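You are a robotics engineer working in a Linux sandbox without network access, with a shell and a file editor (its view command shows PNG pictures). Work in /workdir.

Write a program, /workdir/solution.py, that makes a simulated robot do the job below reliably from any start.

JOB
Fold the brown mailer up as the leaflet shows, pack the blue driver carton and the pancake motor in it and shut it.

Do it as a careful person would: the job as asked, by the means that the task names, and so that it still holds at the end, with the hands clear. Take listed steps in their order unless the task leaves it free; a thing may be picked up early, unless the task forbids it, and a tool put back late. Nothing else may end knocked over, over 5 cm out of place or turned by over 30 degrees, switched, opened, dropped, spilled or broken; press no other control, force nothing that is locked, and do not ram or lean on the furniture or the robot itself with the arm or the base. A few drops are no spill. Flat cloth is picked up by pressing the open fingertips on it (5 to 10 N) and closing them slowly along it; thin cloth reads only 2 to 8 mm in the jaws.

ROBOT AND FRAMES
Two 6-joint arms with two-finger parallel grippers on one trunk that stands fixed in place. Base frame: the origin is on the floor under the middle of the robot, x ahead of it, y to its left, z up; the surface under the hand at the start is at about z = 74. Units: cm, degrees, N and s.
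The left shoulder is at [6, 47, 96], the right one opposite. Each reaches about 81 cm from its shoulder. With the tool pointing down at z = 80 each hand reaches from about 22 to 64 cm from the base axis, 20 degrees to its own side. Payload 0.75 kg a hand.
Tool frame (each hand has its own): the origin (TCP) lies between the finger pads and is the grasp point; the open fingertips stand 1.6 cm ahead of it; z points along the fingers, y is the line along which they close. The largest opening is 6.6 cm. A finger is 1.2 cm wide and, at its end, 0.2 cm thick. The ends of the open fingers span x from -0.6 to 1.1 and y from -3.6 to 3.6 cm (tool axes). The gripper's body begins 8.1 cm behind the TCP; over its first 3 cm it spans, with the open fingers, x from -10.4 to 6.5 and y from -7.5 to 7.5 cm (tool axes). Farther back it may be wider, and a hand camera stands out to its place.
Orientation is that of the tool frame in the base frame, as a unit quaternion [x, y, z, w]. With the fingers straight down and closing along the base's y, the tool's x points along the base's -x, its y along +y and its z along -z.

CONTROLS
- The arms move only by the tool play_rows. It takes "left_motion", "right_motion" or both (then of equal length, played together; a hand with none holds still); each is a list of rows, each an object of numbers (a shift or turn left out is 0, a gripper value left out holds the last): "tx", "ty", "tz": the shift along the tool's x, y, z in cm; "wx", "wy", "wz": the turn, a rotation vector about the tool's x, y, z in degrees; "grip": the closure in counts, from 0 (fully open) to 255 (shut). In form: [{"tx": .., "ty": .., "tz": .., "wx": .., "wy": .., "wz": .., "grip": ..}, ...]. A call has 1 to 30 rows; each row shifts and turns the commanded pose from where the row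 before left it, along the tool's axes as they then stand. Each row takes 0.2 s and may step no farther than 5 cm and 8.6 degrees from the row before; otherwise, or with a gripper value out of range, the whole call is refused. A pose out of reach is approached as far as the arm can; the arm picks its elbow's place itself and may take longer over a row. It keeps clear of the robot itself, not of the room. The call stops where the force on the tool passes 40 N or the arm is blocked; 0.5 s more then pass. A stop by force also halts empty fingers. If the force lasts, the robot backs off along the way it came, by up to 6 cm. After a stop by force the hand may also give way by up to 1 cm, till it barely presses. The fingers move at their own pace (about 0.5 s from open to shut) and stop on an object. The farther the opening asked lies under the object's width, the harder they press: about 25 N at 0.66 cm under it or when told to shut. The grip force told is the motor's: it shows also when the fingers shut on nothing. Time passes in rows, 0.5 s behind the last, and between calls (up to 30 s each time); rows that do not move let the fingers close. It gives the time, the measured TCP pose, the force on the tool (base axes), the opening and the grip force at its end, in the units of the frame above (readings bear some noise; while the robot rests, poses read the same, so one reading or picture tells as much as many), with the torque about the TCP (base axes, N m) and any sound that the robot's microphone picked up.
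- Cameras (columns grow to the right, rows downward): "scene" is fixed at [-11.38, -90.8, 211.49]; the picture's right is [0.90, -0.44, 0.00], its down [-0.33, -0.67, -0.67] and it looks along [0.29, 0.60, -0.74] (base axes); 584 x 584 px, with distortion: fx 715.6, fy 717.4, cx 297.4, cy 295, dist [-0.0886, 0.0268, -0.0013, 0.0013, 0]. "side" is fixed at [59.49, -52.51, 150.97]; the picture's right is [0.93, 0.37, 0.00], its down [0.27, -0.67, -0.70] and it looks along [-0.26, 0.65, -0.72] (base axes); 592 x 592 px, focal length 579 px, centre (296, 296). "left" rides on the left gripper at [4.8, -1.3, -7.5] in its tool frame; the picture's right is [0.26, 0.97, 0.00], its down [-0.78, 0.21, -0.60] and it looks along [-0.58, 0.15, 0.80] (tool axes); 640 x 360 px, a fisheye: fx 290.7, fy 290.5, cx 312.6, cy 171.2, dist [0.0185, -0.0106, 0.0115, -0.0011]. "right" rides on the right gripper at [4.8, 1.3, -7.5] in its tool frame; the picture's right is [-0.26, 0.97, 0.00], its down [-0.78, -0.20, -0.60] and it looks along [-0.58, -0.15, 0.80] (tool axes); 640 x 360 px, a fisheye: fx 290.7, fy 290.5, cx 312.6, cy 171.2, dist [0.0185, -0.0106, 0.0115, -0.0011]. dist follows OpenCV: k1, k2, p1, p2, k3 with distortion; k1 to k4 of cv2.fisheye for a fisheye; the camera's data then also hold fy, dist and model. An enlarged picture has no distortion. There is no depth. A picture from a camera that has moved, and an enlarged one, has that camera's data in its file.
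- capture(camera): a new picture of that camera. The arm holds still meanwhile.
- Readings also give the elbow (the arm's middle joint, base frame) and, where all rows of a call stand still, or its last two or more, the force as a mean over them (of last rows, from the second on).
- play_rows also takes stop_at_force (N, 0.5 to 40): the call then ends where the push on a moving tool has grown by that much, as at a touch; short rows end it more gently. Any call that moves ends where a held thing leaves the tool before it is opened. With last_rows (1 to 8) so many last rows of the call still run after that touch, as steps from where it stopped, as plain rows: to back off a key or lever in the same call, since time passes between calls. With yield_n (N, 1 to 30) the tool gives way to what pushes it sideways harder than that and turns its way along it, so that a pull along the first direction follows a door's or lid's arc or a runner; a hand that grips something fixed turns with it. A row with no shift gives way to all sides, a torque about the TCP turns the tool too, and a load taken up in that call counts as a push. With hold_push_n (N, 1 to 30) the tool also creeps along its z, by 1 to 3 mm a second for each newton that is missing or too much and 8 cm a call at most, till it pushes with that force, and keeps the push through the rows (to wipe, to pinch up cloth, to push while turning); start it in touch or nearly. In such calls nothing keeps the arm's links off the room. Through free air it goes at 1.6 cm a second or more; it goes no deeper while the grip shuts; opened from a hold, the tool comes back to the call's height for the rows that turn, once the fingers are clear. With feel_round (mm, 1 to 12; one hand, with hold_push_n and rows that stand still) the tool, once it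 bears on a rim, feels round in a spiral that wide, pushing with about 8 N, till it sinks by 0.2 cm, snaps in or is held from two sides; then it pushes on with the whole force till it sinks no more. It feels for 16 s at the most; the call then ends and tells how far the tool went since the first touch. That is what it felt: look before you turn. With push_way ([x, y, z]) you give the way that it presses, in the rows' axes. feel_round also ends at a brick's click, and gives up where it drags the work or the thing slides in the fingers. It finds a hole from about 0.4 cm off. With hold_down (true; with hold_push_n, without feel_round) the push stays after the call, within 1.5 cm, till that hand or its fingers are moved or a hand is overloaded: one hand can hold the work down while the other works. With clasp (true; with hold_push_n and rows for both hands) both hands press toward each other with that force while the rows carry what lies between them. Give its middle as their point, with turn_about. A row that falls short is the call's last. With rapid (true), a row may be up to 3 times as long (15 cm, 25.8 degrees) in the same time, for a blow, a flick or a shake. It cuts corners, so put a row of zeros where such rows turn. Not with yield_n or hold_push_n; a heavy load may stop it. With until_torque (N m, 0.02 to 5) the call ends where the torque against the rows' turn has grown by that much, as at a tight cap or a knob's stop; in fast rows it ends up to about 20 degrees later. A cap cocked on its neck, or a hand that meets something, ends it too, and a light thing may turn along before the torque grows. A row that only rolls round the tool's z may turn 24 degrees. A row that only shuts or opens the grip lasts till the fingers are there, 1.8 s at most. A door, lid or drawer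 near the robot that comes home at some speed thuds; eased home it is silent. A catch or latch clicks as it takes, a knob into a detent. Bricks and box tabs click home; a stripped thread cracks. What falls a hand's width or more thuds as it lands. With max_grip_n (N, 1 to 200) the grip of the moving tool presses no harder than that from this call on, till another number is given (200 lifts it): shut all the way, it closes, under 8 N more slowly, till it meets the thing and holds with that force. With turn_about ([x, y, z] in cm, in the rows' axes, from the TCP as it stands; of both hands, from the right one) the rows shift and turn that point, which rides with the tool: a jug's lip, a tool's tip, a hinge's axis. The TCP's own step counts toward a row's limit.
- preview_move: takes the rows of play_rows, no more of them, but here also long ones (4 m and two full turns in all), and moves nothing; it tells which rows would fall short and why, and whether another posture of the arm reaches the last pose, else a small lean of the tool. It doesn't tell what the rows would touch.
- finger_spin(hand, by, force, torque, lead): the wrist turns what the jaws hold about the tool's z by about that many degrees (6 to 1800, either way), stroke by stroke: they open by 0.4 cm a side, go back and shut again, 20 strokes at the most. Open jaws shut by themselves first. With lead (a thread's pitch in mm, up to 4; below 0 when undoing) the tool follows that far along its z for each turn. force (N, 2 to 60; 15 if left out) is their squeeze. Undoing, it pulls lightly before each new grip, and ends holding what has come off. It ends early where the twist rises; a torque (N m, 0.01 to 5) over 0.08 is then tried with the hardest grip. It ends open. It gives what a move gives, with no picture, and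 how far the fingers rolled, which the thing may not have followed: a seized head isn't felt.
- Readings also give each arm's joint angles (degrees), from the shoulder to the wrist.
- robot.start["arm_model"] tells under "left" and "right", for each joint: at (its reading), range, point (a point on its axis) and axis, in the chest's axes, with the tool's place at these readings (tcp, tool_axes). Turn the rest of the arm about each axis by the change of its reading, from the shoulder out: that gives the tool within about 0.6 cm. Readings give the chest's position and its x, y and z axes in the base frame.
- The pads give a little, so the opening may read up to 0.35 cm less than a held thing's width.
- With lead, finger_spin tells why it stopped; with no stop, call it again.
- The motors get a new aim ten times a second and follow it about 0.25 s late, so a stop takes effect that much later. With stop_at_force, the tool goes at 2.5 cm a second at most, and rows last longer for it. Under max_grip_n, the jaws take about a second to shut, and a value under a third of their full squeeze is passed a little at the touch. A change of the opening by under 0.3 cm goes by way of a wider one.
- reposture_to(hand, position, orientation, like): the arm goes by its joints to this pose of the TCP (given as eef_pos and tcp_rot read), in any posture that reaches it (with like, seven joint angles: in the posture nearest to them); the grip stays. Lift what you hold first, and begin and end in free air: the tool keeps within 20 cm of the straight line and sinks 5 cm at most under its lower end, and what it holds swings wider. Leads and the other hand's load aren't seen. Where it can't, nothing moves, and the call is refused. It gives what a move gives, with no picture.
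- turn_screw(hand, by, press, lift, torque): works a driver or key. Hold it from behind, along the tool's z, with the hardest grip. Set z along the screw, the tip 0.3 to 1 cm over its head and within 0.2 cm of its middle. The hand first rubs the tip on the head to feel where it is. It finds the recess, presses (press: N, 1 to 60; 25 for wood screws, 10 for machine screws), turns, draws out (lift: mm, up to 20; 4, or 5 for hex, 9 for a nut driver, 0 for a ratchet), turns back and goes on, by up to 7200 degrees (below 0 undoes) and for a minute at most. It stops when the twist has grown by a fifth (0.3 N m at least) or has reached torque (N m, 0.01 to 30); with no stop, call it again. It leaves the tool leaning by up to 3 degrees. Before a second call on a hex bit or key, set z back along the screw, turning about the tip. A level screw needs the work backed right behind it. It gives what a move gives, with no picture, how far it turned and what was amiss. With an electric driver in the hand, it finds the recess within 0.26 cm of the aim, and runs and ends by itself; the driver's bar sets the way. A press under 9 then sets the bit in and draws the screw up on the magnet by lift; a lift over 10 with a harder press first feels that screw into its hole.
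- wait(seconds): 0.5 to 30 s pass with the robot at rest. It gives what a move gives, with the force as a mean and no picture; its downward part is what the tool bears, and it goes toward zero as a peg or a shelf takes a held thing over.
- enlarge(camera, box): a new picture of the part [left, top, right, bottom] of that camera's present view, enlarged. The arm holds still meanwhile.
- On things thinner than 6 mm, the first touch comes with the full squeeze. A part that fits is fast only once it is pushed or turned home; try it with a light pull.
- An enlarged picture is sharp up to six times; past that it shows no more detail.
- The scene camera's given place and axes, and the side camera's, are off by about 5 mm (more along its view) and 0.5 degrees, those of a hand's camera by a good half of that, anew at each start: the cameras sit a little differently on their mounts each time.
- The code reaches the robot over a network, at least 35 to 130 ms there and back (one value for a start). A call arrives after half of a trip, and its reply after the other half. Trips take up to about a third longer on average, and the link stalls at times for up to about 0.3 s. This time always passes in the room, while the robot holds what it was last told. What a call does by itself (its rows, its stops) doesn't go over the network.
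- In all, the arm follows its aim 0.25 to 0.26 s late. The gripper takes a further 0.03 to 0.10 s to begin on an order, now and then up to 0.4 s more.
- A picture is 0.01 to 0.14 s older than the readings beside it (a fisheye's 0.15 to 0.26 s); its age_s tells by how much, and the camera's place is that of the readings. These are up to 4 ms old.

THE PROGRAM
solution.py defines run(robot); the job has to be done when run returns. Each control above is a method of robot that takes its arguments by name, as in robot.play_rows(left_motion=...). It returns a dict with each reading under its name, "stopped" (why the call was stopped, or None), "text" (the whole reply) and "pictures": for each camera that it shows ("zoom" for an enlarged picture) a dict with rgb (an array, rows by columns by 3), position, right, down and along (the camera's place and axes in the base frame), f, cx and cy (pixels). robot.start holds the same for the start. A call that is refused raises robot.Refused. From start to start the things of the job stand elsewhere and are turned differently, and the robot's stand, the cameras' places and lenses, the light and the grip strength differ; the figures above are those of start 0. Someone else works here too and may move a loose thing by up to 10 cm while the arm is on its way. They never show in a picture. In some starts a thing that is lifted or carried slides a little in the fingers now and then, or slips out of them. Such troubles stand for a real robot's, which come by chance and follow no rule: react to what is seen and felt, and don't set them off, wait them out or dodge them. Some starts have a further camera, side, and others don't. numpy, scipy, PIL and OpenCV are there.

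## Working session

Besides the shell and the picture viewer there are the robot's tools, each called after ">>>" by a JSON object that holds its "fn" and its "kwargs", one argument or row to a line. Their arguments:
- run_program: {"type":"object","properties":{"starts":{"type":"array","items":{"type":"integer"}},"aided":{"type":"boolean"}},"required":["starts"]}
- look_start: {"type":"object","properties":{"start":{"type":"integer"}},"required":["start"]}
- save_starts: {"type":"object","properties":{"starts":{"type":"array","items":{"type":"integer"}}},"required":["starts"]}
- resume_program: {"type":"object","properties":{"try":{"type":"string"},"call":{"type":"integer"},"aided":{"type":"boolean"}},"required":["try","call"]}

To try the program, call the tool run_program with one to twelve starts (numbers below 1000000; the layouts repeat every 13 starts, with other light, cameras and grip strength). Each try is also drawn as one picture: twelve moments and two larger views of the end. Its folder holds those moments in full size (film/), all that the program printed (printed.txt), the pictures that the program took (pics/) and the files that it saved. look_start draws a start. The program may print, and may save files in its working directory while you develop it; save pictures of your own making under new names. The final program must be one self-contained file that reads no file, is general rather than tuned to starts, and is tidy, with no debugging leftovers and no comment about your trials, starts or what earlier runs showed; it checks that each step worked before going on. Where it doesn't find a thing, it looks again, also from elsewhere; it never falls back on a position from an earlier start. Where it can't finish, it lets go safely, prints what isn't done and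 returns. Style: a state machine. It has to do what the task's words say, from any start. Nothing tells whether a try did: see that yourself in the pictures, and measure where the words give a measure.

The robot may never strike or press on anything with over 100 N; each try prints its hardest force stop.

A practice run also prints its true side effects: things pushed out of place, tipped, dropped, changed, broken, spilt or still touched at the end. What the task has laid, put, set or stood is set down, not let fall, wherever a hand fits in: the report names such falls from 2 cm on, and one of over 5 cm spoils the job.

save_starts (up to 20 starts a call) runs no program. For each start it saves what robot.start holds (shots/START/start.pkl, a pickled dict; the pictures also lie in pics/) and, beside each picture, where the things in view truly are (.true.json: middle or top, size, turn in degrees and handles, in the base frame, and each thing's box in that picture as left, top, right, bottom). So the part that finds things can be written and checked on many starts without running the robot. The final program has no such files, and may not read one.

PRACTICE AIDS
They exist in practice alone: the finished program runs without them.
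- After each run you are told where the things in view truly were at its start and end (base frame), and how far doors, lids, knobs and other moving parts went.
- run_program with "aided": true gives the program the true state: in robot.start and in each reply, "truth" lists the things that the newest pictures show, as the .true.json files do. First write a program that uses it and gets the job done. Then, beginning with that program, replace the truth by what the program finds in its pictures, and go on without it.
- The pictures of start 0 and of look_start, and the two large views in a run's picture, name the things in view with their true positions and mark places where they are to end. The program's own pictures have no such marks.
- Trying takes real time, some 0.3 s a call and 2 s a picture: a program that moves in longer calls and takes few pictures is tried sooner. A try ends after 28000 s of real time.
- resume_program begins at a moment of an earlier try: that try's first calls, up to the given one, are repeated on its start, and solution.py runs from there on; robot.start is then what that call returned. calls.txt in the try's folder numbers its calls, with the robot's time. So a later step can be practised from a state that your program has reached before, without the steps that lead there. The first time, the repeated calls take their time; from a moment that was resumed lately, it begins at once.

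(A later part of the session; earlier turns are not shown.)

>>> {"fn": "run_program", "kwargs": {
  "starts": [8,4,1,3,9,11],
  "aided": true
}}

```text
start 8: the program ran to its end; ended at 1188 s after 466 calls; force stops 0; side effects: none; picture: runs/093_start8/film.png
truly, at the start (base frame, cm): brown mailer middle [36.7, 10.2, 74.1], turned -70.0 degrees; blue driver carton middle [34.6, 44.5, 74.9], turned 2.0 degrees; brown mailer inside top [37.1, 10.4, 74.3], turned -70.0 degrees; pancake motor middle [28.2, -18.1, 74.9], turned -72.0 degrees; brown mailer right front ear middle [32.5, -4.2, 74.1], turned to -0.0 degrees (shut 90.0, open 0.0); brown mailer right outer wall middle [41.2, -2.0, 74.1], turned to 0.0 degrees (shut 90.0, open 0.0); brown mailer right wall top middle [42.4, -5.2, 74.2], turned to -0.0 degrees (shut 90.0, open 0.0); brown mailer right inner wall middle [43.6, -8.4, 74.2], turned to 0.0 degrees (shut 90.0, open 0.0); brown mailer front wall middle [28.2, 7.1, 74.1], turned to 0.0 degrees (shut 90.0, open 0.0); brown mailer left lid wing middle [49.8, 26.8, 74.2], turned to 0.0 degrees (shut 90.0, open 0.0); brown mailer right back ear middle [49.3, 2.0, 74.2], turned to 0.0 degrees (shut 90.0, open 0.0); brown mailer left back ear middle [40.9, 24.7, 74.1], turned to 0.0 degrees (shut 90.0, open 0.0); brown mailer back wall middle [45.2, 13.4, 74.1], turned to -0.0 degrees (shut 90.0, open 0.0); brown mailer left inner wall middle [29.8, 28.9, 74.1], turned to 0.0 degrees (shut 90.0, open 0.0); brown mailer left wall top middle [31.0, 25.7, 74.1], turned to -0.0 degrees (shut 90.0, open 0.0); brown mailer left outer wall middle [32.2, 22.4, 74.1], turned to -0.0 degrees (shut 90.0, open 0.0)
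truly, at the end (base frame, cm): brown mailer middle [33.4, 2.2, 74.1], turned -91.0 degrees; blue driver carton middle [32.5, 5.7, 75.2], turned 176.0 degrees; brown mailer inside top [33.8, 2.2, 74.3], turned -91.0 degrees; pancake motor middle [32.8, -2.1, 75.2], turned 110.0 degrees; brown mailer tuck flap middle [28.5, 2.2, 86.9], turned to 76.0 degrees (shut 90.0, open 0.0); brown mailer left lid wing middle [33.5, 10.7, 82.8], turned to 94.4 degrees (shut 90.0, open 0.0); brown mailer right lid wing middle [33.3, -6.5, 82.8], turned to 90.7 degrees (shut 90.0, open 0.0); brown mailer left wall top middle [33.5, 11.7, 80.5], turned to 85.0 degrees (shut 90.0, open 0.0); brown mailer right wall top middle [33.3, -7.4, 80.5], turned to 82.1 degrees (shut 90.0, open 0.0); brown mailer lid middle [35.0, 2.1, 84.4], turned to 45.1 degrees (shut 90.0, open 0.0); brown mailer left front ear middle [29.9, 11.7, 77.4], turned to 89.5 degrees (shut 90.0, open 0.0); brown mailer right front ear middle [29.7, -7.3, 77.4], turned to 89.5 degrees (shut 90.0, open 0.0); brown mailer left outer wall middle [33.5, 12.0, 77.3], turned to 89.6 degrees (shut 90.0, open 0.0); brown mailer left inner wall middle [33.5, 11.3, 77.4], turned to 94.3 degrees (shut 90.0, open 0.0); brown mailer right outer wall middle [33.3, -7.7, 77.3], turned to 89.6 degrees (shut 90.0, open 0.0); brown mailer right inner wall middle [33.3, -7.0, 77.4], turned to 97.2 degrees (shut 90.0, open 0.0)
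truly, parts that move: brown mailer right front ear turns from 90 (shut) to 0 (open) degrees: -0 at the start, -33.9 to 152.4 on the way, 89.5 at the end; brown mailer right outer wall turns from 90 (shut) to 0 (open) degrees: 0 at the start, -0.1 to 90.4 on the way, 89.6 at the end; brown mailer right wall top turns from 90 (shut) to 0 (open) degrees: -0 at the start, -0.3 to 84.5 on the way, 82.1 at the end; brown mailer right inner wall turns from 90 (shut) to 0 (open) degrees: 0 at the start, 0 to 125.3 on the way, 97.2 at the end; brown mailer front wall turns from 90 (shut) to 0 (open) degrees: 0 at the start, 0 to 148.5 on the way, 83.7 at the end; brown mailer left lid wing turns from 90 (shut) to 0 (open) degrees: 0 at the start, 0 to 162 on the way, 94.4 at the end; brown mailer right back ear turns from 90 (shut) to 0 (open) degrees: 0 at the start, -22.1 to 153.5 on the way, 89.5 at the end; brown mailer left back ear turns from 90 (shut) to 0 (open) degrees: 0 at the start, -22.1 to 150.5 on the way, 89.5 at the end

start 4: the program ran to its end; ended at 1224 s after 480 calls; force stops 0; side effects: none; picture: runs/093_start4/film.png
truly, at the start (base frame, cm): brown mailer middle [34.3, 14.2, 74.1], turned -115.0 degrees; blue driver carton middle [27.7, 45.6, 74.9], turned 10.0 degrees; brown mailer inside top [34.7, 14.0, 74.3], turned -115.0 degrees; pancake motor middle [36.5, -21.3, 74.9], turned -85.0 degrees; brown mailer left front ear middle [31.3, 28.9, 74.1], turned to -0.0 degrees (shut 90.0, open 0.0); brown mailer right back ear middle [37.3, -0.6, 74.1], turned to 0.0 degrees (shut 90.0, open 0.0); brown mailer left wall top middle [41.3, 29.1, 74.1], turned to 0.0 degrees (shut 90.0, open 0.0); brown mailer left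 inner wall middle [42.7, 32.2, 74.1], turned to 0.0 degrees (shut 90.0, open 0.0); brown mailer right outer wall middle [28.8, 2.4, 74.1], turned to -0.0 degrees (shut 90.0, open 0.0); brown mailer left outer wall middle [39.8, 25.9, 74.1], turned to -0.0 degrees (shut 90.0, open 0.0); brown mailer right wall top middle [27.3, -0.8, 74.1], turned to 0.0 degrees (shut 90.0, open 0.0); brown mailer right inner wall middle [25.9, -3.9, 74.1], turned to 0.0 degrees (shut 90.0, open 0.0); brown mailer right lid wing middle [46.0, -3.5, 74.1], turned to 0.0 degrees (shut 90.0, open 0.0); brown mailer back wall middle [42.5, 10.3, 74.1], turned to -0.0 degrees (shut 90.0, open 0.0); brown mailer front wall middle [26.1, 18.0, 74.1], turned to 0.0 degrees (shut 90.0, open 0.0); brown mailer right front ear middle [21.1, 6.9, 74.1], turned to -0.0 degrees (shut 90.0, open 0.0)
truly, at the end (base frame, cm): brown mailer middle [33.6, 3.0, 74.1], turned -91.0 degrees; blue driver carton middle [33.0, 6.8, 75.2], turned 178.0 degrees; brown mailer inside top [34.0, 3.0, 74.3], turned -91.0 degrees; pancake motor middle [32.6, -1.4, 75.2], turned 99.0 degrees; brown mailer tuck flap middle [28.5, 3.1, 86.4], turned to 77.4 degrees (shut 90.0, open 0.0); brown mailer right lid wing middle [33.3, -5.6, 82.6], turned to 93.2 degrees (shut 90.0, open 0.0); brown mailer left lid wing middle [33.6, 11.5, 82.6], turned to 93.8 degrees (shut 90.0, open 0.0); brown mailer right wall top middle [33.4, -6.5, 80.5], turned to 81.2 degrees (shut 90.0, open 0.0); brown mailer left wall top middle [33.7, 12.5, 80.4], turned to 91.7 degrees (shut 90.0, open 0.0); brown mailer lid middle [35.0, 2.9, 84.3], turned to 47.2 degrees (shut 90.0, open 0.0); brown mailer left front ear middle [30.2,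 12.5, 77.4], turned to 89.5 degrees (shut 90.0, open 0.0); brown mailer right front ear middle [29.8, -6.5, 77.4], turned to 89.5 degrees (shut 90.0, open 0.0); brown mailer right outer wall middle [33.4, -6.9, 77.3], turned to 89.6 degrees (shut 90.0, open 0.0); brown mailer left outer wall middle [33.7, 12.8, 77.3], turned to 89.7 degrees (shut 90.0, open 0.0); brown mailer right inner wall middle [33.4, -6.2, 77.5], turned to 98.0 degrees (shut 90.0, open 0.0); brown mailer left inner wall middle [33.7, 12.1, 77.3], turned to 87.6 degrees (shut 90.0, open 0.0)
truly, parts that move: brown mailer left front ear turns from 90 (shut) to 0 (open) degrees: -0 at the start, -33 to 151.6 on the way, 89.5 at the end; brown mailer right back ear turns from 90 (shut) to 0 (open) degrees: 0 at the start, -25.1 to 152.3 on the way, 89.5 at the end; brown mailer left wall top turns from 90 (shut) to 0 (open) degrees: 0 at the start, -0.3 to 94.1 on the way, 91.7 at the end; brown mailer left inner wall turns from 90 (shut) to 0 (open) degrees: 0 at the start, -0.1 to 125.3 on the way, 87.6 at the end; brown mailer right outer wall turns from 90 (shut) to 0 (open) degrees: -0 at the start, -0.1 to 90.6 on the way, 89.6 at the end; brown mailer left outer wall turns from 90 (shut) to 0 (open) degrees: -0 at the start, -0.1 to 90.6 on the way, 89.7 at the end; brown mailer right wall top turns from 90 (shut) to 0 (open) degrees: 0 at the start, -0.3 to 83.9 on the way, 81.2 at the end; brown mailer right inner wall turns from 90 (shut) to 0 (open) degrees: 0 at the start, 0 to 124.8 on the way, 98 at the end

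start 1: the program ran to its end; ended at 74 s after 46 calls; force stops 0; side effects: none; picture: runs/093_start1/film.png
truly, at the start (base frame, cm): brown mailer middle [33.3, 13.9, 74.1], turned -71.0 degrees; blue driver carton middle [40.8, 40.0, 74.9], turned -6.0 degrees; brown mailer inside top [33.7, 14.1, 74.3], turned -71.0 degrees; pancake motor middle [26.4, -22.8, 74.9], turned -96.0 degrees; brown mailer right wall top middle [38.6, -1.7, 74.1], turned to 0.0 degrees (shut 90.0, open 0.0); brown mailer right inner wall middle [39.8, -4.9, 74.1], turned to 0.0 degrees (shut 90.0, open 0.0); brown mailer right outer wall middle [37.5, 1.6, 74.1], turned to -0.0 degrees (shut 90.0, open 0.0); brown mailer right front ear middle [28.8, -0.4, 74.1], turned to -0.0 degrees (shut 90.0, open 0.0); brown mailer right back ear middle [45.7, 5.4, 74.1], turned to 0.0 degrees (shut 90.0, open 0.0); brown mailer left back ear middle [37.8, 28.3, 74.1], turned to 0.0 degrees (shut 90.0, open 0.0); brown mailer front wall middle [24.7, 11.0, 74.1], turned to 0.0 degrees (shut 90.0, open 0.0); brown mailer left lid wing middle [46.7, 30.2, 74.1], turned to 0.0 degrees (shut 90.0, open 0.0); brown mailer left inner wall middle [26.8, 32.8, 74.1], turned to 0.0 degrees (shut 90.0, open 0.0); brown mailer left wall top middle [27.9, 29.5, 74.1], turned to 0.0 degrees (shut 90.0, open 0.0); brown mailer left outer wall middle [29.0, 26.2, 74.1], turned to -0.0 degrees (shut 90.0, open 0.0); brown mailer back wall middle [41.9, 16.9, 74.1], turned to -0.0 degrees (shut 90.0, open 0.0)
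truly, at the end (base frame, cm): brown mailer middle [33.3, 13.9, 74.1], turned -71.0 degrees; blue driver carton middle [46.3, 41.3, 74.9], turned -15.0 degrees; brown mailer inside top [33.7, 14.1, 74.3], turned -71.0 degrees; pancake motor middle [46.1, -35.0, 74.9], turned -96.0 degrees; brown mailer left lid wing middle [46.7, 30.2, 74.1], turned to 0.0 degrees (shut 90.0, open 0.0); brown mailer left back ear middle [37.8, 28.3, 74.1], turned to 0.0 degrees (shut 90.0, open 0.0); brown mailer left inner wall middle [26.8, 32.8, 74.1], turned to 0.0 degrees (shut 90.0, open 0.0); brown mailer left wall top middle [27.9, 29.5, 74.1], turned to 0.0 degrees (shut 90.0, open 0.0); brown mailer left outer wall middle [29.0, 26.2, 74.1], turned to -0.0 degrees (shut 90.0, open 0.0); brown mailer lid middle [50.2, 19.8, 74.1], turned to -0.0 degrees (shut 90.0, open 0.0); brown mailer back wall middle [41.9, 16.9, 74.1], turned to -0.0 degrees (shut 90.0, open 0.0); brown mailer tuck flap middle [58.3, 22.5, 74.1], turned to -0.0 degrees (shut 90.0, open 0.0); brown mailer left front ear middle [20.9, 22.5, 74.1], turned to -0.0 degrees (shut 90.0, open 0.0); brown mailer right lid wing middle [53.9, 9.4, 74.1], turned to 0.0 degrees (shut 90.0, open 0.0); brown mailer front wall middle [24.7, 11.0, 74.1], turned to 0.0 degrees (shut 90.0, open 0.0); brown mailer right back ear middle [45.7, 5.4, 74.1], turned to 0.0 degrees (shut 90.0, open 0.0)
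truly, parts that move: brown mailer right wall top turns from 90 (shut) to 0 (open) degrees: 0 at the start, 0 to 0 on the way, 0 at the end; brown mailer right inner wall turns from 90 (shut) to 0 (open) degrees: 0 at the start, 0 to 0 on the way, 0 at the end; brown mailer right outer wall turns from 90 (shut) to 0 (open) degrees: -0 at the start, -0 to -0 on the way, -0 at the end; brown mailer right front ear turns from 90 (shut) to 0 (open) degrees: -0 at the start, -0 to -0 on the way, -0 at the end; brown mailer right back ear turns from 90 (shut) to 0 (open) degrees: 0 at the start, 0 to 0 on the way, 0 at the end; brown mailer left back ear turns from 90 (shut) to 0 (open) degrees: 0 at the start, 0 to 0 on the way, 0 at the end; brown mailer front wall turns from 90 (shut) to 0 (open) degrees: 0 at the start, 0 to 0 on the way, 0 at the end; brown mailer left lid wing turns from 90 (shut) to 0 (open) degrees: 0 at the start, 0 to 0 on the way, 0 at the end

start 3: the program ran to its end; ended at 1282 s after 501 calls; force stops 0; side effects: none; picture: runs/093_start3/film.png
truly, at the start (base frame, cm): brown mailer middle [34.7, 8.8, 74.1], turned -60.0 degrees; blue driver carton middle [31.9, 43.7, 74.9], turned -14.0 degrees; brown mailer inside top [35.0, 9.0, 74.3], turned -60.0 degrees; pancake motor middle [43.7, -16.2, 74.9], turned -113.0 degrees; brown mailer right front ear middle [32.9, -6.2, 74.1], turned to -0.0 degrees (shut 90.0, open 0.0); brown mailer front wall middle [26.8, 4.3, 74.1], turned to 0.0 degrees (shut 90.0, open 0.0); brown mailer right outer wall middle [41.1, -2.5, 74.1], turned to -0.0 degrees (shut 90.0, open 0.0); brown mailer right wall top middle [42.8, -5.6, 74.1], turned to 0.0 degrees (shut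 90.0, open 0.0); brown mailer right inner wall middle [44.5, -8.5, 74.1], turned to 0.0 degrees (shut 90.0, open 0.0); brown mailer left front ear middle [20.9, 14.9, 74.1], turned to -0.0 degrees (shut 90.0, open 0.0); brown mailer right back ear middle [48.4, 2.6, 74.1], turned to 0.0 degrees (shut 90.0, open 0.0); brown mailer back wall middle [42.6, 13.2, 74.1], turned to -0.0 degrees (shut 90.0, open 0.0); brown mailer left lid wing middle [44.9, 27.3, 74.1], turned to 0.0 degrees (shut 90.0, open 0.0); brown mailer left outer wall middle [28.2, 20.1, 74.1], turned to -0.0 degrees (shut 90.0, open 0.0); brown mailer left back ear middle [36.4, 23.7, 74.1], turned to 0.0 degrees (shut 90.0, open 0.0); brown mailer left wall top middle [26.5, 23.1, 74.1], turned to 0.0 degrees (shut 90.0, open 0.0)
truly, at the end (base frame, cm): brown mailer middle [33.6, 2.4, 74.1], turned -93.0 degrees; blue driver carton middle [33.4, 6.0, 75.2], turned 173.0 degrees; brown mailer inside top [34.0, 2.4, 74.3], turned -93.0 degrees; pancake motor middle [33.3, -1.7, 75.2], turned 65.0 degrees; brown mailer tuck flap middle [28.8, 2.7, 87.0], turned to 76.7 degrees (shut 90.0, open 0.0); brown mailer left lid wing middle [34.1, 11.0, 82.9], turned to 93.6 degrees (shut 90.0, open 0.0); brown mailer right lid wing middle [33.1, -6.2, 82.9], turned to 90.4 degrees (shut 90.0, open 0.0); brown mailer left wall top middle [34.2, 11.9, 80.5], turned to 89.9 degrees (shut 90.0, open 0.0); brown mailer right wall top middle [33.0, -7.1, 80.5], turned to 87.0 degrees (shut 90.0, open 0.0); brown mailer lid middle [35.3, 2.3, 84.5], turned to 44.3 degrees (shut 90.0, open 0.0); brown mailer left front ear middle [30.6, 12.1, 77.4], turned to 89.5 degrees (shut 90.0, open 0.0); brown mailer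 right front ear middle [29.5, -6.8, 77.4], turned to 89.6 degrees (shut 90.0, open 0.0); brown mailer left outer wall middle [34.2, 12.3, 77.3], turned to 89.6 degrees (shut 90.0, open 0.0); brown mailer right outer wall middle [33.0, -7.4, 77.3], turned to 89.6 degrees (shut 90.0, open 0.0); brown mailer left inner wall middle [34.1, 11.6, 77.4], turned to 89.4 degrees (shut 90.0, open 0.0); brown mailer right inner wall middle [33.1, -6.7, 77.4], turned to 92.3 degrees (shut 90.0, open 0.0)
truly, parts that move: brown mailer right front ear turns from 90 (shut) to 0 (open) degrees: -0 at the start, -29.7 to 155.7 on the way, 89.6 at the end; brown mailer front wall turns from 90 (shut) to 0 (open) degrees: 0 at the start, 0 to 147.5 on the way, 84.3 at the end; brown mailer right outer wall turns from 90 (shut) to 0 (open) degrees: -0 at the start, -0.1 to 90.5 on the way, 89.6 at the end; brown mailer right wall top turns from 90 (shut) to 0 (open) degrees: 0 at the start, -0.2 to 90 on the way, 87 at the end; brown mailer right inner wall turns from 90 (shut) to 0 (open) degrees: 0 at the start, 0 to 126.6 on the way, 92.3 at the end; brown mailer left front ear turns from 90 (shut) to 0 (open) degrees: -0 at the start, -29.7 to 150.1 on the way, 89.5 at the end; brown mailer right back ear turns from 90 (shut) to 0 (open) degrees: 0 at the start, -36.7 to 152.1 on the way, 89.5 at the end; brown mailer back wall turns from 90 (shut) to 0 (open) degrees: -0 at the start, -0 to 150.7 on the way, 91.2 at the end

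start 9: the program ran to its end; ended at 792 s after 312 calls; force stops 0; side effects: none; picture: runs/093_start9/film.png
truly, at the start (base frame, cm): brown mailer middle [32.9, 8.7, 74.1], turned -107.0 degrees; blue driver carton middle [37.6, 45.6, 74.9], turned 7.0 degrees; brown mailer inside top [33.2, 8.6, 74.3], turned -107.0 degrees; pancake motor middle [47.2, -21.2, 74.9], turned -110.0 degrees; brown mailer left inner wall middle [38.9, 27.7, 74.1], turned to 0.0 degrees (shut 90.0, open 0.0); brown mailer left wall top middle [37.8, 24.5, 74.1], turned to 0.0 degrees (shut 90.0, open 0.0); brown mailer right back ear middle [37.7, -5.5, 74.1], turned to 0.0 degrees (shut 90.0, open 0.0); brown mailer left outer wall middle [36.8, 21.1, 74.1], turned to -0.0 degrees (shut 90.0, open 0.0); brown mailer right outer wall middle [29.0, -3.7, 74.1], turned to -0.0 degrees (shut 90.0, open 0.0); brown mailer right wall top middle [27.9, -7.0, 74.1], turned to 0.0 degrees (shut 90.0, open 0.0); brown mailer right inner wall middle [26.9, -10.3, 74.1], turned to 0.0 degrees (shut 90.0, open 0.0); brown mailer left front ear middle [28.0, 23.0, 74.1], turned to -0.0 degrees (shut 90.0, open 0.0); brown mailer right lid wing middle [46.7, -7.2, 74.1], turned to 0.0 degrees (shut 90.0, open 0.0); brown mailer left back ear middle [45.0, 17.6, 74.1], turned to 0.0 degrees (shut 90.0, open 0.0); brown mailer back wall middle [41.5, 6.0, 74.1], turned to -0.0 degrees (shut 90.0, open 0.0); brown mailer right front ear middle [20.7, -0.1, 74.1], turned to -0.0 degrees (shut 90.0, open 0.0)
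truly, at the end (base frame, cm): brown mailer middle [36.3, 0.3, 74.1], turned -88.0 degrees; blue driver carton middle [30.6, 43.2, 74.9], turned 11.0 degrees; brown mailer inside top [36.7, 0.3, 74.3], turned -88.0 degrees; pancake motor middle [36.0, -2.9, 75.2], turned 73.0 degrees; brown mailer tuck flap middle [41.9, 0.6, 94.7], turned to 0.2 degrees (shut 90.0, open 0.0); brown mailer right lid wing middle [42.6, -10.5, 86.3], turned to 1.2 degrees (shut 90.0, open 0.0); brown mailer right wall top middle [36.7, -9.2, 80.5], turned to 87.7 degrees (shut 90.0, open 0.0); brown mailer lid middle [42.2, 0.6, 86.2], turned to 3.9 degrees (shut 90.0, open 0.0); brown mailer right front ear middle [33.2, -9.3, 77.3], turned to 89.5 degrees (shut 90.0, open 0.0); brown mailer right outer wall middle [36.7, -9.5, 77.3], turned to 89.5 degrees (shut 90.0, open 0.0); brown mailer right inner wall middle [36.7, -8.8, 77.4], turned to 91.7 degrees (shut 90.0, open 0.0); brown mailer right back ear middle [40.1, -9.0, 77.3], turned to 89.5 degrees (shut 90.0, open 0.0); brown mailer front wall middle [30.2, 0.0, 77.3], turned to 86.0 degrees (shut 90.0, open 0.0); brown mailer left outer wall middle [35.9, 10.2, 77.3], turned to 89.6 degrees (shut 90.0, open 0.0); brown mailer left back ear middle [39.2, 10.0, 77.3], turned to 89.5 degrees (shut 90.0, open 0.0); brown mailer left lid wing middle [41.7, 11.6, 86.3], turned to 0.8 degrees (shut 90.0, open 0.0)
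truly, parts that move: brown mailer left inner wall turns from 90 (shut) to 0 (open) degrees: 0 at the start, -0.1 to 125.1 on the way, 95.8 at the end; brown mailer left wall top turns from 90 (shut) to 0 (open) degrees: 0 at the start, -0.3 to 84.7 on the way, 83.5 at the end; brown mailer right back ear turns from 90 (shut) to 0 (open) degrees: 0 at the start, -32 to 152 on the way, 89.5 at the end; brown mailer left outer wall turns from 90 (shut) to 0 (open) degrees: -0 at the start, -0 to 90.5 on the way, 89.6 at the end; brown mailer right outer wall turns from 90 (shut) to 0 (open) degrees: -0 at the start, -0.1 to 90.5 on the way, 89.5 at the end; brown mailer right wall top turns from 90 (shut) to 0 (open) degrees: 0 at the start, -0.3 to 89 on the way, 87.7 at the end; brown mailer right inner wall turns from 90 (shut) to 0 (open) degrees: 0 at the start, 0 to 124.1 on the way, 91.7 at the end; brown mailer left front ear turns from 90 (shut) to 0 (open) degrees: -0 at the start, -27.9 to 152.2 on the way, 89.5 at the end

start 11: the program ran to its end; ended at 32 s after 26 calls; force stops 0; side effects: none; picture: runs/093_start11/film.png
truly, at the start (base frame, cm): brown mailer middle [35.2, 6.6, 74.1], turned -110.0 degrees; blue driver carton middle [25.4, 38.6, 74.9], turned -28.0 degrees; brown mailer inside top [35.6, 6.5, 74.3], turned -110.0 degrees; pancake motor middle [31.1, -20.6, 74.9], turned -127.0 degrees; brown mailer right outer wall middle [30.8, -5.6, 74.1], turned to -0.0 degrees (shut 90.0, open 0.0); brown mailer right back ear middle [39.5, -7.8, 74.1], turned to 0.0 degrees (shut 90.0, open 0.0); brown mailer left inner wall middle [41.9, 25.3, 74.1], turned to 0.0 degrees (shut 90.0, open 0.0); brown mailer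 right wall top middle [29.6, -8.9, 74.1], turned to 0.0 degrees (shut 90.0, open 0.0); brown mailer right inner wall middle [28.5, -12.1, 74.1], turned to 0.0 degrees (shut 90.0, open 0.0); brown mailer left wall top middle [40.8, 22.1, 74.1], turned to 0.0 degrees (shut 90.0, open 0.0); brown mailer back wall middle [43.7, 3.5, 74.1], turned to -0.0 degrees (shut 90.0, open 0.0); brown mailer right front ear middle [22.7, -1.8, 74.1], turned to -0.0 degrees (shut 90.0, open 0.0); brown mailer right lid wing middle [48.4, -9.9, 74.1], turned to 0.0 degrees (shut 90.0, open 0.0); brown mailer left outer wall middle [39.6, 18.8, 74.1], turned to -0.0 degrees (shut 90.0, open 0.0); brown mailer front wall middle [26.7, 9.6, 74.1], turned to 0.0 degrees (shut 90.0, open 0.0); brown mailer left back ear middle [47.7, 15.0, 74.1], turned to 0.0 degrees (shut 90.0, open 0.0)
truly, at the end (base frame, cm): brown mailer middle [35.2, 6.6, 74.1], turned -110.0 degrees; blue driver carton middle [25.4, 38.6, 74.9], turned -28.0 degrees; brown mailer inside top [35.6, 6.5, 74.3], turned -110.0 degrees; pancake motor middle [31.1, -20.6, 74.9], turned -127.0 degrees; brown mailer left front ear middle [30.9, 21.0, 74.1], turned to -0.0 degrees (shut 90.0, open 0.0); brown mailer right wall top middle [29.6, -8.9, 74.1], turned to 0.0 degrees (shut 90.0, open 0.0); brown mailer right inner wall middle [28.5, -12.1, 74.1], turned to 0.0 degrees (shut 90.0, open 0.0); brown mailer right outer wall middle [30.8, -5.6, 74.1], turned to -0.0 degrees (shut 90.0, open 0.0); brown mailer right back ear middle [39.5, -7.8, 74.1], turned to 0.0 degrees (shut 90.0, open 0.0); brown mailer left outer wall middle [39.6, 18.8, 74.1], turned to -0.0 degrees (shut 90.0, open 0.0); brown mailer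 left wall top middle [40.8, 22.1, 74.1], turned to 0.0 degrees (shut 90.0, open 0.0); brown mailer left inner wall middle [41.9, 25.3, 74.1], turned to 0.0 degrees (shut 90.0, open 0.0); brown mailer right front ear middle [22.7, -1.8, 74.1], turned to -0.0 degrees (shut 90.0, open 0.0); brown mailer front wall middle [26.7, 9.6, 74.1], turned to 0.0 degrees (shut 90.0, open 0.0); brown mailer right lid wing middle [48.4, -9.9, 74.1], turned to 0.0 degrees (shut 90.0, open 0.0); brown mailer left back ear middle [47.7, 15.0, 74.1], turned to 0.0 degrees (shut 90.0, open 0.0)
truly, parts that move: brown mailer right outer wall turns from 90 (shut) to 0 (open) degrees: -0 at the start, -0 to -0 on the way, -0 at the end; brown mailer right back ear turns from 90 (shut) to 0 (open) degrees: 0 at the start, 0 to 0 on the way, 0 at the end; brown mailer left inner wall turns from 90 (shut) to 0 (open) degrees: 0 at the start, 0 to 0 on the way, 0 at the end; brown mailer right wall top turns from 90 (shut) to 0 (open) degrees: 0 at the start, 0 to 0 on the way, 0 at the end; brown mailer right inner wall turns from 90 (shut) to 0 (open) degrees: 0 at the start, 0 to 0 on the way, 0 at the end; brown mailer left wall top turns from 90 (shut) to 0 (open) degrees: 0 at the start, 0 to 0 on the way, 0 at the end; brown mailer back wall turns from 90 (shut) to 0 (open) degrees: -0 at the start, -0 to -0 on the way, -0 at the end; brown mailer right front ear turns from 90 (shut) to 0 (open) degrees: -0 at the start, -0 to -0 on the way, -0 at the end
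```

```bash
cd /workdir; tail -8 runs/093_start1/out.txt; echo; tail -8 runs/093_start11/out.txt; echo; tail -22 runs/093_start9/out.txt; echo; sed -n '/raising the front wall 1/,/tucking the lid in 3/p' runs/093_start8/out.txt | grep -v "pressed \[\|^gap\|at edge\|started\|] top" | cut -c1-230
```

```text
hover pancake motor [ 26.5  -22.44   0.  ] [ 26.56 -22.62   0.  ]
gap 4.72
gap 4.72
--- moving the driver carton aside 1
hover driver carton [39.81 40.71 -5.19] [40.02 40.6  -4.76]
gap 0.01
clear_table: the driver carton isn't held well
GAVE UP strict 74.1 125

--- finding the mailer 1
cal [ 34.86   6.13 -20.14] [ 0.63  1.19  0.75  1.41  0.39 40.77  0.27  1.51  1.09  1.01  1.19  1.84  0.51  1.28  0.69  0.94] 
 [ 1.08  0.69 -0.02 -2.39  0.1  -0.72  0.08  0.08 -0.28  0.08  0.15 -0.   -0.01 -0.02 -0.01  0.02 -0.26  0.19  0.12 -0.39 -0.02] 
 [ 1.81  0.21 -0.11 -6.94  2.46  0.58 -0.46 -0.01  0.4  -0.02 -0.05 -0.    0.   -0.03 -0.02 -0.03  0.25 -0.17 -0.44 -0.32  0.03]
calibrate: the pictures of the blank don't agree
GAVE UP strict 31.4 67

[265 674s] top | l e=[ 0.15 -0.11  0.29] F=[ 1  6 -1]
[269 682s 1036r] LOOK21 [36.24  0.74  3.07] d[ 0.07 -0.13 -0.16] err[ 0.14 -0.01  0.08] fit 324/369/0 Li=21 Rt=90(+3) Ri=96(+4)
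--- rolling the left wall 1
astray ['left'] [array([-0.08,  0.55, -0.09])]
[274 696s] up [36.3   0.65  1.99] t0 Lt=17 Lo=90 Li=57 Lbe=91 Ri=92 Lfe=91 F=86 Rfe=90 Ro=90 Rt=88 Rbe=90 | l e=[0.51 0.15 0.29] F=[-2  4 15] | r e=[0.07 0.15 0.17] F=[ 0 -2 20]
[278 708s] rolled [36.    0.75  1.99] t0 Lt=59 Li=120 Lo=90 Lfe=90 Lbe=90 F=86 B=88 lid=4 Ri=92 Rfe=90 Ro=90 | l e=[-0.11  0.05 -0.48] F=[ 3  4 -1] | r e=[ 0.19 -0.    0.07] F=[ -3 -12  18]
   NOTE 281 heard: click, click
[281 716s] seated | l e=[-0.2  -0.21 -0.16] F=[-2  2 26] | r e=[0.21 0.09 0.06] F=[ -2 -10  18]
[287 731s 1124r] LOOK22 [36.08  0.57  2.92] d[-0.17 -0.17 -0.15] err[0.07 0.02 0.93] fit 625/734/0 F=87 B=88 Lo=90 Lt=87(+4) Li=94(-2) Rt=91(+3) Ri=96(+4)
--- packing the pancake motor 1
hover pancake motor [ 46.83 -34.29   0.  ] [ 47.06 -34.38   0.  ]
gap 4.72
gap 4.72
gap 4.72
[296 761s] down 4.72 | r e=[-0.15 -0.05  0.14] F=[1 1 2]
inspect pancake motor None
inspect pancake motor [36.3  -2.59  0.  ]
--- packing the driver carton 1
hover driver carton [37.16 46.08  7.27] [37.25 46.01  7.59]
gap 0.0
pack: the driver carton isn't held well
GAVE UP strict 791.8 1182

--- raising the front wall 1
[88 181s] under [-10.58   7.02   0.21] | l e=[-0.15  0.1   0.05] F=[-6  4 15] | r e=[-0.04 -0.05 -0.03] F=[-5 -8  3]
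[94 193s] 130 | l e=[-0.03 -0.11  0.19] F=[-1  3 20] | r e=[-0.2  -0.12 -0.28] F=[-10  -9   3]
[95 194s] 139 | l e=[-0.01 -0.1   0.18] F=[-2  4 20] | r e=[-0.34 -0.14 -0.14] F=[-13 -14  10]
[96 195s] 147 | l e=[-0.   -0.09  0.18] F=[-2  3 19] | r e=[-0.44 -0.21  0.07] F=[-15 -15  16]
[97 201s] bent [-1.93  7.04  2.83] | l e=[ 0.01 -0.1   0.18] F=[-2  4 21] | r e=[-0.32 -0.18 -0.05] F=[-10  -9  12]
[103 212s 310r] LOOK5 [35.63  8.85 23.34] d[ 0.22 -0.06  0.36] err[-0.23 -0.14 -0.45] fit 592/699/0 floor=15 F=86 B=16 lid=-1 Lfe=-15 Rfe=-15
--- raising the back wall 1
[117 260s] over | l e=[ 0.15  0.14 -0.09] F=[-2  3  3] | r e=[ 0.09 -0.04  0.06] F=[-3 -2 20]
[121 269s 391r] LOOK6 [35.66  8.84 23.29] d[ 0.03 -0.01 -0.04] err[-0.   -0.05 -0.49] fit 343/386/0 F=85 B=77 lid=5
--- setting the back wall 1
[126 290s] over [1.94 2.24 3.25] | l e=[0.55 0.51 0.45] F=[5 3 9] | r e=[ 0.11 -0.03  0.06] F=[-1 -1 20]
[134 306s 450r] LOOK7 [35.64  8.82 23.27] d[-0.01 -0.03 -0.02] err[ 0.08 -0.07 -0.51] fit 604/735/0 F=85 B=85 lid=4 Lbe=-8 Rbe=-8
--- turning the mailer square 1
[139 332s] dragged [-0.22 -0.11  0.  ] [-0.77  1.48  0.  ] | l e=[0.21 0.12 0.06] F=[-6  7  8] | r e=[ 0.71  1.43 -0.  ] F=[7 6 9]
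astray ['left', 'right'] [array([ 0.07, -0.1 , -0.59]), array([-0.3 ,  0.31, -0.71])]
[146 344s 508r] LOOK8 [35.92  1.19  2.27] d[-0.08  1.19  2.27] err[ 0.06 -0.1  -0.52] fit 618/745/0 F=85 B=82
--- turning the mailer square 2
[150 358s] dragged [-0.15 -0.2   0.  ] [-0.84  0.97  0.  ] | l e=[0.14 0.21 0.03] F=[-8  8 12] | r e=[ 0.78  0.93 -0.01] F=[4 4 9]
astray ['right'] [array([-0.2 ,  0.14, -0.69])]
[157 369s 542r] LOOK9 [35.99  0.5   0.98] d[-0.01  0.5   0.98] err[ 0.02 -0.09 -0.81] fit 619/746/0 F=85 B=82
[164 386s 560r] LOOK10 [36.06  0.62  0.96] d[ 0.07  0.12 -0.02] err[-0.01 -0.08  0.18] fit 355/402/0 F=85 B=82
--- folding the left front ear 1
[168 404s] bent | l e=[-0.28 -0.01 -0.15] F=[ 4 -1 -4] | r e=[0.22 0.15 0.24] F=[-2 -2 22]
[172 411s 595r] LOOK11 [36.07  0.63  0.95] d[ 0.01  0.01 -0.01] err[-0.01 -0.07 -0.83] fit 390/445/0 F=76 B=82 Lfe=86
--- folding the left back ear 1
[176 429s] bent | l e=[0.39 0.13 0.08] F=[-3  4  4] | r e=[0.23 0.17 0.24] F=[-2 -2 20]
[180 436s 635r] LOOK12 [36.07  0.65  0.97] d[0.   0.02 0.01] err[-0.01 -0.05 -0.82] fit 400/455/0 F=76 B=74 Lbe=86
[188 462s 665r] LOOK13 [36.17  0.43  1.09] d[ 0.1  -0.22  0.12] err[-0.01 -0.06 -0.7 ] fit 375/443/0 F=76 B=74
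--- folding the right front ear 1
[192 480s] bent | l e=[ 0.05 -0.24  0.2 ] F=[-2  2 22] | r e=[-0.2  -0.03 -0.08] F=[ 0 -1  3]
[196 486s 704r] LOOK14 [36.2   0.43  1.05] d[ 0.03 -0.01 -0.03] err[ 0.03 -0.07 -0.73] fit 379/448/0 F=73 B=74 Rfe=86(-2)
--- folding the right back ear 1
[200 504s] bent | l e=[ 0.07 -0.26  0.2 ] F=[-2  2 23] | r e=[ 0.35 -0.13 -0.02] F=[-3 -4  4]
[204 511s 740r] LOOK15 [36.2   0.41  1.05] d[-0.   -0.02  0.  ] err[ 0.03 -0.09 -0.73] fit 393/448/0 F=73 B=71 Rbe=87(-2)
--- creasing the right flap 1
[214 542s 783r] LOOK16 [36.24  0.46  1.1 ] d[0.03 0.05 0.05] err[-0.04 -0.14 -0.68] fit 377/432/0 Ri=24
--- squaring the front wall for the right one 1
--- squaring the back wall for the right one 1
[227 571s 824r] LOOK17 [36.29  0.46  1.23] d[0.05 0.   0.13] err[ 0.02 -0.13 -0.56] fit 349/393/0 F=87 B=86
--- rolling the right wall 1
[231 586s] up [36.27  0.6   1.79] t0 Rt=14 Ro=90 Ri=55 Rbe=91 Lfe=86 Rfe=91 F=87 Lbe=87 B=86 | l e=[ 0.15 -0.23  0.18] F=[ 0  3 21] | r e=[ 0.38 -0.24  0.34] F=[ 0 -2 11]
[235 598s] rolled [36.08  0.39  2.79] t0 Rt=59 Ri=120 Ro=90 Rbe=90 Rfe=90 F=87 B=86 lid=4 Lfe=86 Lbe=87 | l e=[ 0.24 -0.09  0.08] F=[-2 10 19] | r e=[-0.15 -0.26 -0.57] F=[-1 -5  1]
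   NOTE 238 heard: click, click
[238 605s] seated | l e=[ 0.24 -0.16  0.08] F=[-1  8 18] | r e=[-0.27  0.04 -0.16] F=[-2 -2 26]
[244 621s 908r] LOOK18 [35.98  0.38  1.75] d[-0.31 -0.08  0.52] err[ 0.01 -0.11 -0.03] fit 727/834/0 F=87 B=86 Ro=90 Rt=98(+15) Ri=89(-7)
[251 645s 935r] LOOK19 [36.04  0.49  1.73] d[ 0.06  0.11 -0.02] err[-0.04 -0.11 -0.05] fit 339/373/0 F=87 B=86 Rt=98(+15) Ri=89(-7)
--- creasing the left flap 1
[261 675s 977r] LOOK20 [36.12  0.44  1.46] d[ 0.08 -0.04 -0.28] err[ 0.04 -0.05 -0.33] fit 339/374/0 Li=23 Rt=98(+15) Ri=90(-6)
--- rolling the left wall 1
[265 689s] up [36.27  0.5   0.79] t0 Lt=15 Lo=90 Li=57 Lbe=90 Ri=96 Rfe=90 Lfe=91 Ro=90 F=87 Rt=83 Rbe=90 | l e=[0.5  0.39 0.26] F=[-1  2 13] | r e=[0.21 0.13 0.24] F=[-1 -2 22]
[269 701s] rolled [35.77  0.69 -0.21] t0 Lt=59 Li=120 Lo=90 Lfe=90 Lbe=90 F=87 B=86 lid=4 Ri=96 Rfe=90 Ro=90 | l e=[-0.05  0.35 -0.55] F=[-2  8  4] | r e=[0.03 0.24 0.17] F=[-1 -9 19]
   NOTE 272 heard: click, click
[272 708s] seated | l e=[-0.16 -0.07 -0.27] F=[ 1 -2 24] | r e=[-0.02  0.31  0.18] F=[-1 -7 18]
[278 724s 1065r] LOOK21 [35.74  0.26  0.75] d[-0.37 -0.19 -0.71] err[-0.03 -0.13 -0.04] fit 707/830/0 F=87 B=86 Lo=90 Lt=80(-6) Li=107(+13) Rt=97(+14) Ri=89(-7)
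--- packing the pancake motor 1
hover pancake motor [ 46.92 -34.2    0.  ] [ 47.12 -34.25   0.  ]
[287 758s] down 4.7 | r e=[-0.05 -0.    0.03] F=[1 1 3]
inspect pancake motor None
inspect pancake motor [36.03 -3.03  0.  ]
--- packing the driver carton 1
hover driver carton [34.54 44.88  3.18] [34.49 44.94  3.01]
[306 799s] down 4.48 | l e=[-0.07 -0.1   0.11] F=[ 0 -1  3]
inspect driver carton [35.38  3.12  0.  ]
[316 813s 1164r] LOOK25 [35.75  0.25  0.78] d[ 0.   -0.01  0.03] err[-0.03 -0.14 -0.  ] fit 680/800/0 Lt=81(-5) Li=106(+12) Rt=97(+14) Ri=90(-6)
--- turning the wings in 1
[321 832s] turned [36.48  0.3   1.79] t0 Lw=101 Rw=100 lid=7 Lt=86 Rt=83 Lbe=90 Rbe=90 Li=93 Ri=96 Lo=90 Ro=90 | l e=[ 0.29  0.43 -0.08] F=[-3  8  0] | r e=[ 0.34 -0.47  0.05] F=[-1 -6  1]
[326 841s 1200r] LOOK26 [36.45  0.19  1.12] d[ 0.71 -0.06  0.34] err[-0.03 -0.11 -0.66] fit 737/890/0 B=86 lid=3 Lfe=93(+3) Lt=81(-5) Li=105(+12) Lw=55 Rt=96(+13) Ri=90(-6) Rw=54(-2)
--- setting the wings 1
[331 864s] pinched [36.58  0.4   0.79] t0 Rw=160 Lw=162 lid=4 Rt=83 Lt=86 Rbe=90 Lbe=90 Ri=96 Li=93 B=86 Ro=90 | l e=[ 0.21  0.11 -0.05] F=[-2  2  1] | r e=[ 0.09 -0.14 -0.07] F=[-6 -5  1]
[337 876s 1248r] LOOK27 [36.99  0.37  1.47] d[0.54 0.18 0.34] err[ 0.01 -0.03 -0.32] fit 713/869/0 B=86 lid=3 Lfe=94(+5) Lt=81(-4) Li=105(+12) Lw=96 Rt=96(+13) Ri=90(-6) Rw=91
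--- centring the box 1
[345 904s 1280r] LOOK28 [33.69  2.34  0.57] d[ 0.19 -0.16  0.57] err[ 0.04 -0.12 -0.21] fit 718/861/0 Lfe=96(+6) Lt=82(-4) Li=104(+11) Rt=96(+13) Ri=91(-6)
--- creasing the tuck 1
[352 927s] turned [33.44  2.66  0.79] t0 tuck=98 Rbe=90 lid=3 Rw=91 B=86 Rt=83 Ri=97 Ro=90 Rfe=90 Lw=95 F=87 Lbe=90 | l e=[0.35 0.07 0.06] F=[-3  4  5] | r e=[-0.07  0.03  0.27] F=[ 3  2 -4]
[359 939s 1338r] LOOK29 [33.42  2.59  0.57] d[-0.27  0.25 -0.  ] err[-0.02 -0.07 -0.22] fit 745/882/0 F=90 B=85 lid=4 tuck=51 Lfe=97(+7) Lt=82(-3) Li=104(+10) Rt=95(+13) Ri=91(-6)
--- tucking the lid in 1
[364 959s] pressed in [33.24  2.76  0.79] t0 tuck=117 B=86 Rbe=90 lid=6 Rw=91 Rt=83 Ri=97 Ro=90 Rfe=90 Lw=95 F=87 Lbe=90 | l e=[-0.37 -0.06 -0.45] F=[-1  0  7] | r e=[-0.07  0.1  -0.15] F=[-7 -6  4]
[366 961s] pinched [33.24  2.76  0.79] t0 tuck=116 B=86 Rbe=90 lid=7 Rw=91 Rt=83 Ri=97 Ro=90 Rfe=90 Lw=95 F=87 Lbe=90 | l e=[-0.17 -0.02 -0.14] F=[  9 -12   2] | r e=[-0.07  0.11 -0.16] F=[-7 -4  3]
[368 968s] 70 [33.14  2.85  0.79] t0 tuck=111 lid=71 B=91 Rbe=90 Rw=91 Rt=83 F=87 Rfe=90 Ri=97 Ro=90 Lw=95 Lt=86 | l e=[-0.38 -0.26  0.12] F=[-2  1  7] | r e=[-0.26  0.11  0.06] F=[13  8 -6]
[370 973s] 80 | l e=[0.89 0.02 0.7 ] F=[-3 12 16] | r e=[ 0.   -0.03 -0.08] F=[-9 -5  3]
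[376 982s 1406r] LOOK30 [32.89  2.67 -0.27] d[-0.53  0.08 -0.84] err[ 0.05 -0.08 -0.06] fit 508/599/0 F=85 B=92 lid=42 tuck=66 Lfe=97(+7) Lt=82(-3) Li=104(+10) Rt=95(+12) Ri=91(-5)
--- tucking the lid in 2
[381 999s] pressed in [32.84  2.85 -0.21] t0 tuck=114 lid=41 B=91 Rbe=90 Rw=91 Rt=83 Ri=97 Ro=90 Rfe=90 F=84 Lw=94 Lt=86 | l e=[ 0.13  0.13 -0.3 ] F=[-7  7  3] | r e=[ 0.03  0.09 -0.15] F=[-4 -5  3]
STOP 382 stopped in row 9 (left hand): the held thing left the tool; the commanded pose is now the measured one
[383 1002s] pinched [32.64  2.85 -1.21] t0 tuck=118 lid=44 B=91 Rbe=90 Rw=91 Rt=83 Ri=97 Ro=90 F=84 Rfe=90 Lw=94 Lt=86 | l e=[0. 0. 0.] F=[ 1 -2  2] | r e=[0. 0. 0.] F=[-1 -1  0]
STOP 384 stopped in row 2 (left hand): the held thing left the tool; the commanded pose is now the measured one
[386 1007s] 70 [33.15  2.55  0.79] t0 tuck=112 lid=66 B=91 Rw=91 Rbe=90 Rt=82 F=84 Rfe=90 Ri=97 Ro=90 Lw=94 Lt=86 | l e=[ 0.21 -0.25  0.71] F=[-3  3  4] | r e=[0.27 0.18 0.75] F=[11  6 -6]
[388 1012s] 80 | l e=[ 0.55 -0.07  0.51] F=[-2  5  5] | r e=[0.08 0.27 0.63] F=[-2 -1  1]
astray ['right'] [array([0.24, 0.17, 0.56])]
astray ['right'] [array([0.03, 0.03, 0.51])]
astray ['left'] [array([ 0.45, -0.08,  1.08])]
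astray ['left'] [array([ 0.16, -0.24,  1.06])]
astray ['right'] [array([ 0.3 ,  0.34, -0.28])]
[399 1027s 1475r] LOOK31 [32.94  2.43 -0.38] d[ 0.06 -0.24 -0.11] err[-0.   -0.12 -0.17] fit 485/570/0 F=84 B=91 lid=46 tuck=70 Lfe=96(+7) Lt=82(-3) Li=104(+10) Rt=95(+12) Ri=92(-5)
--- tucking the lid in 3
```

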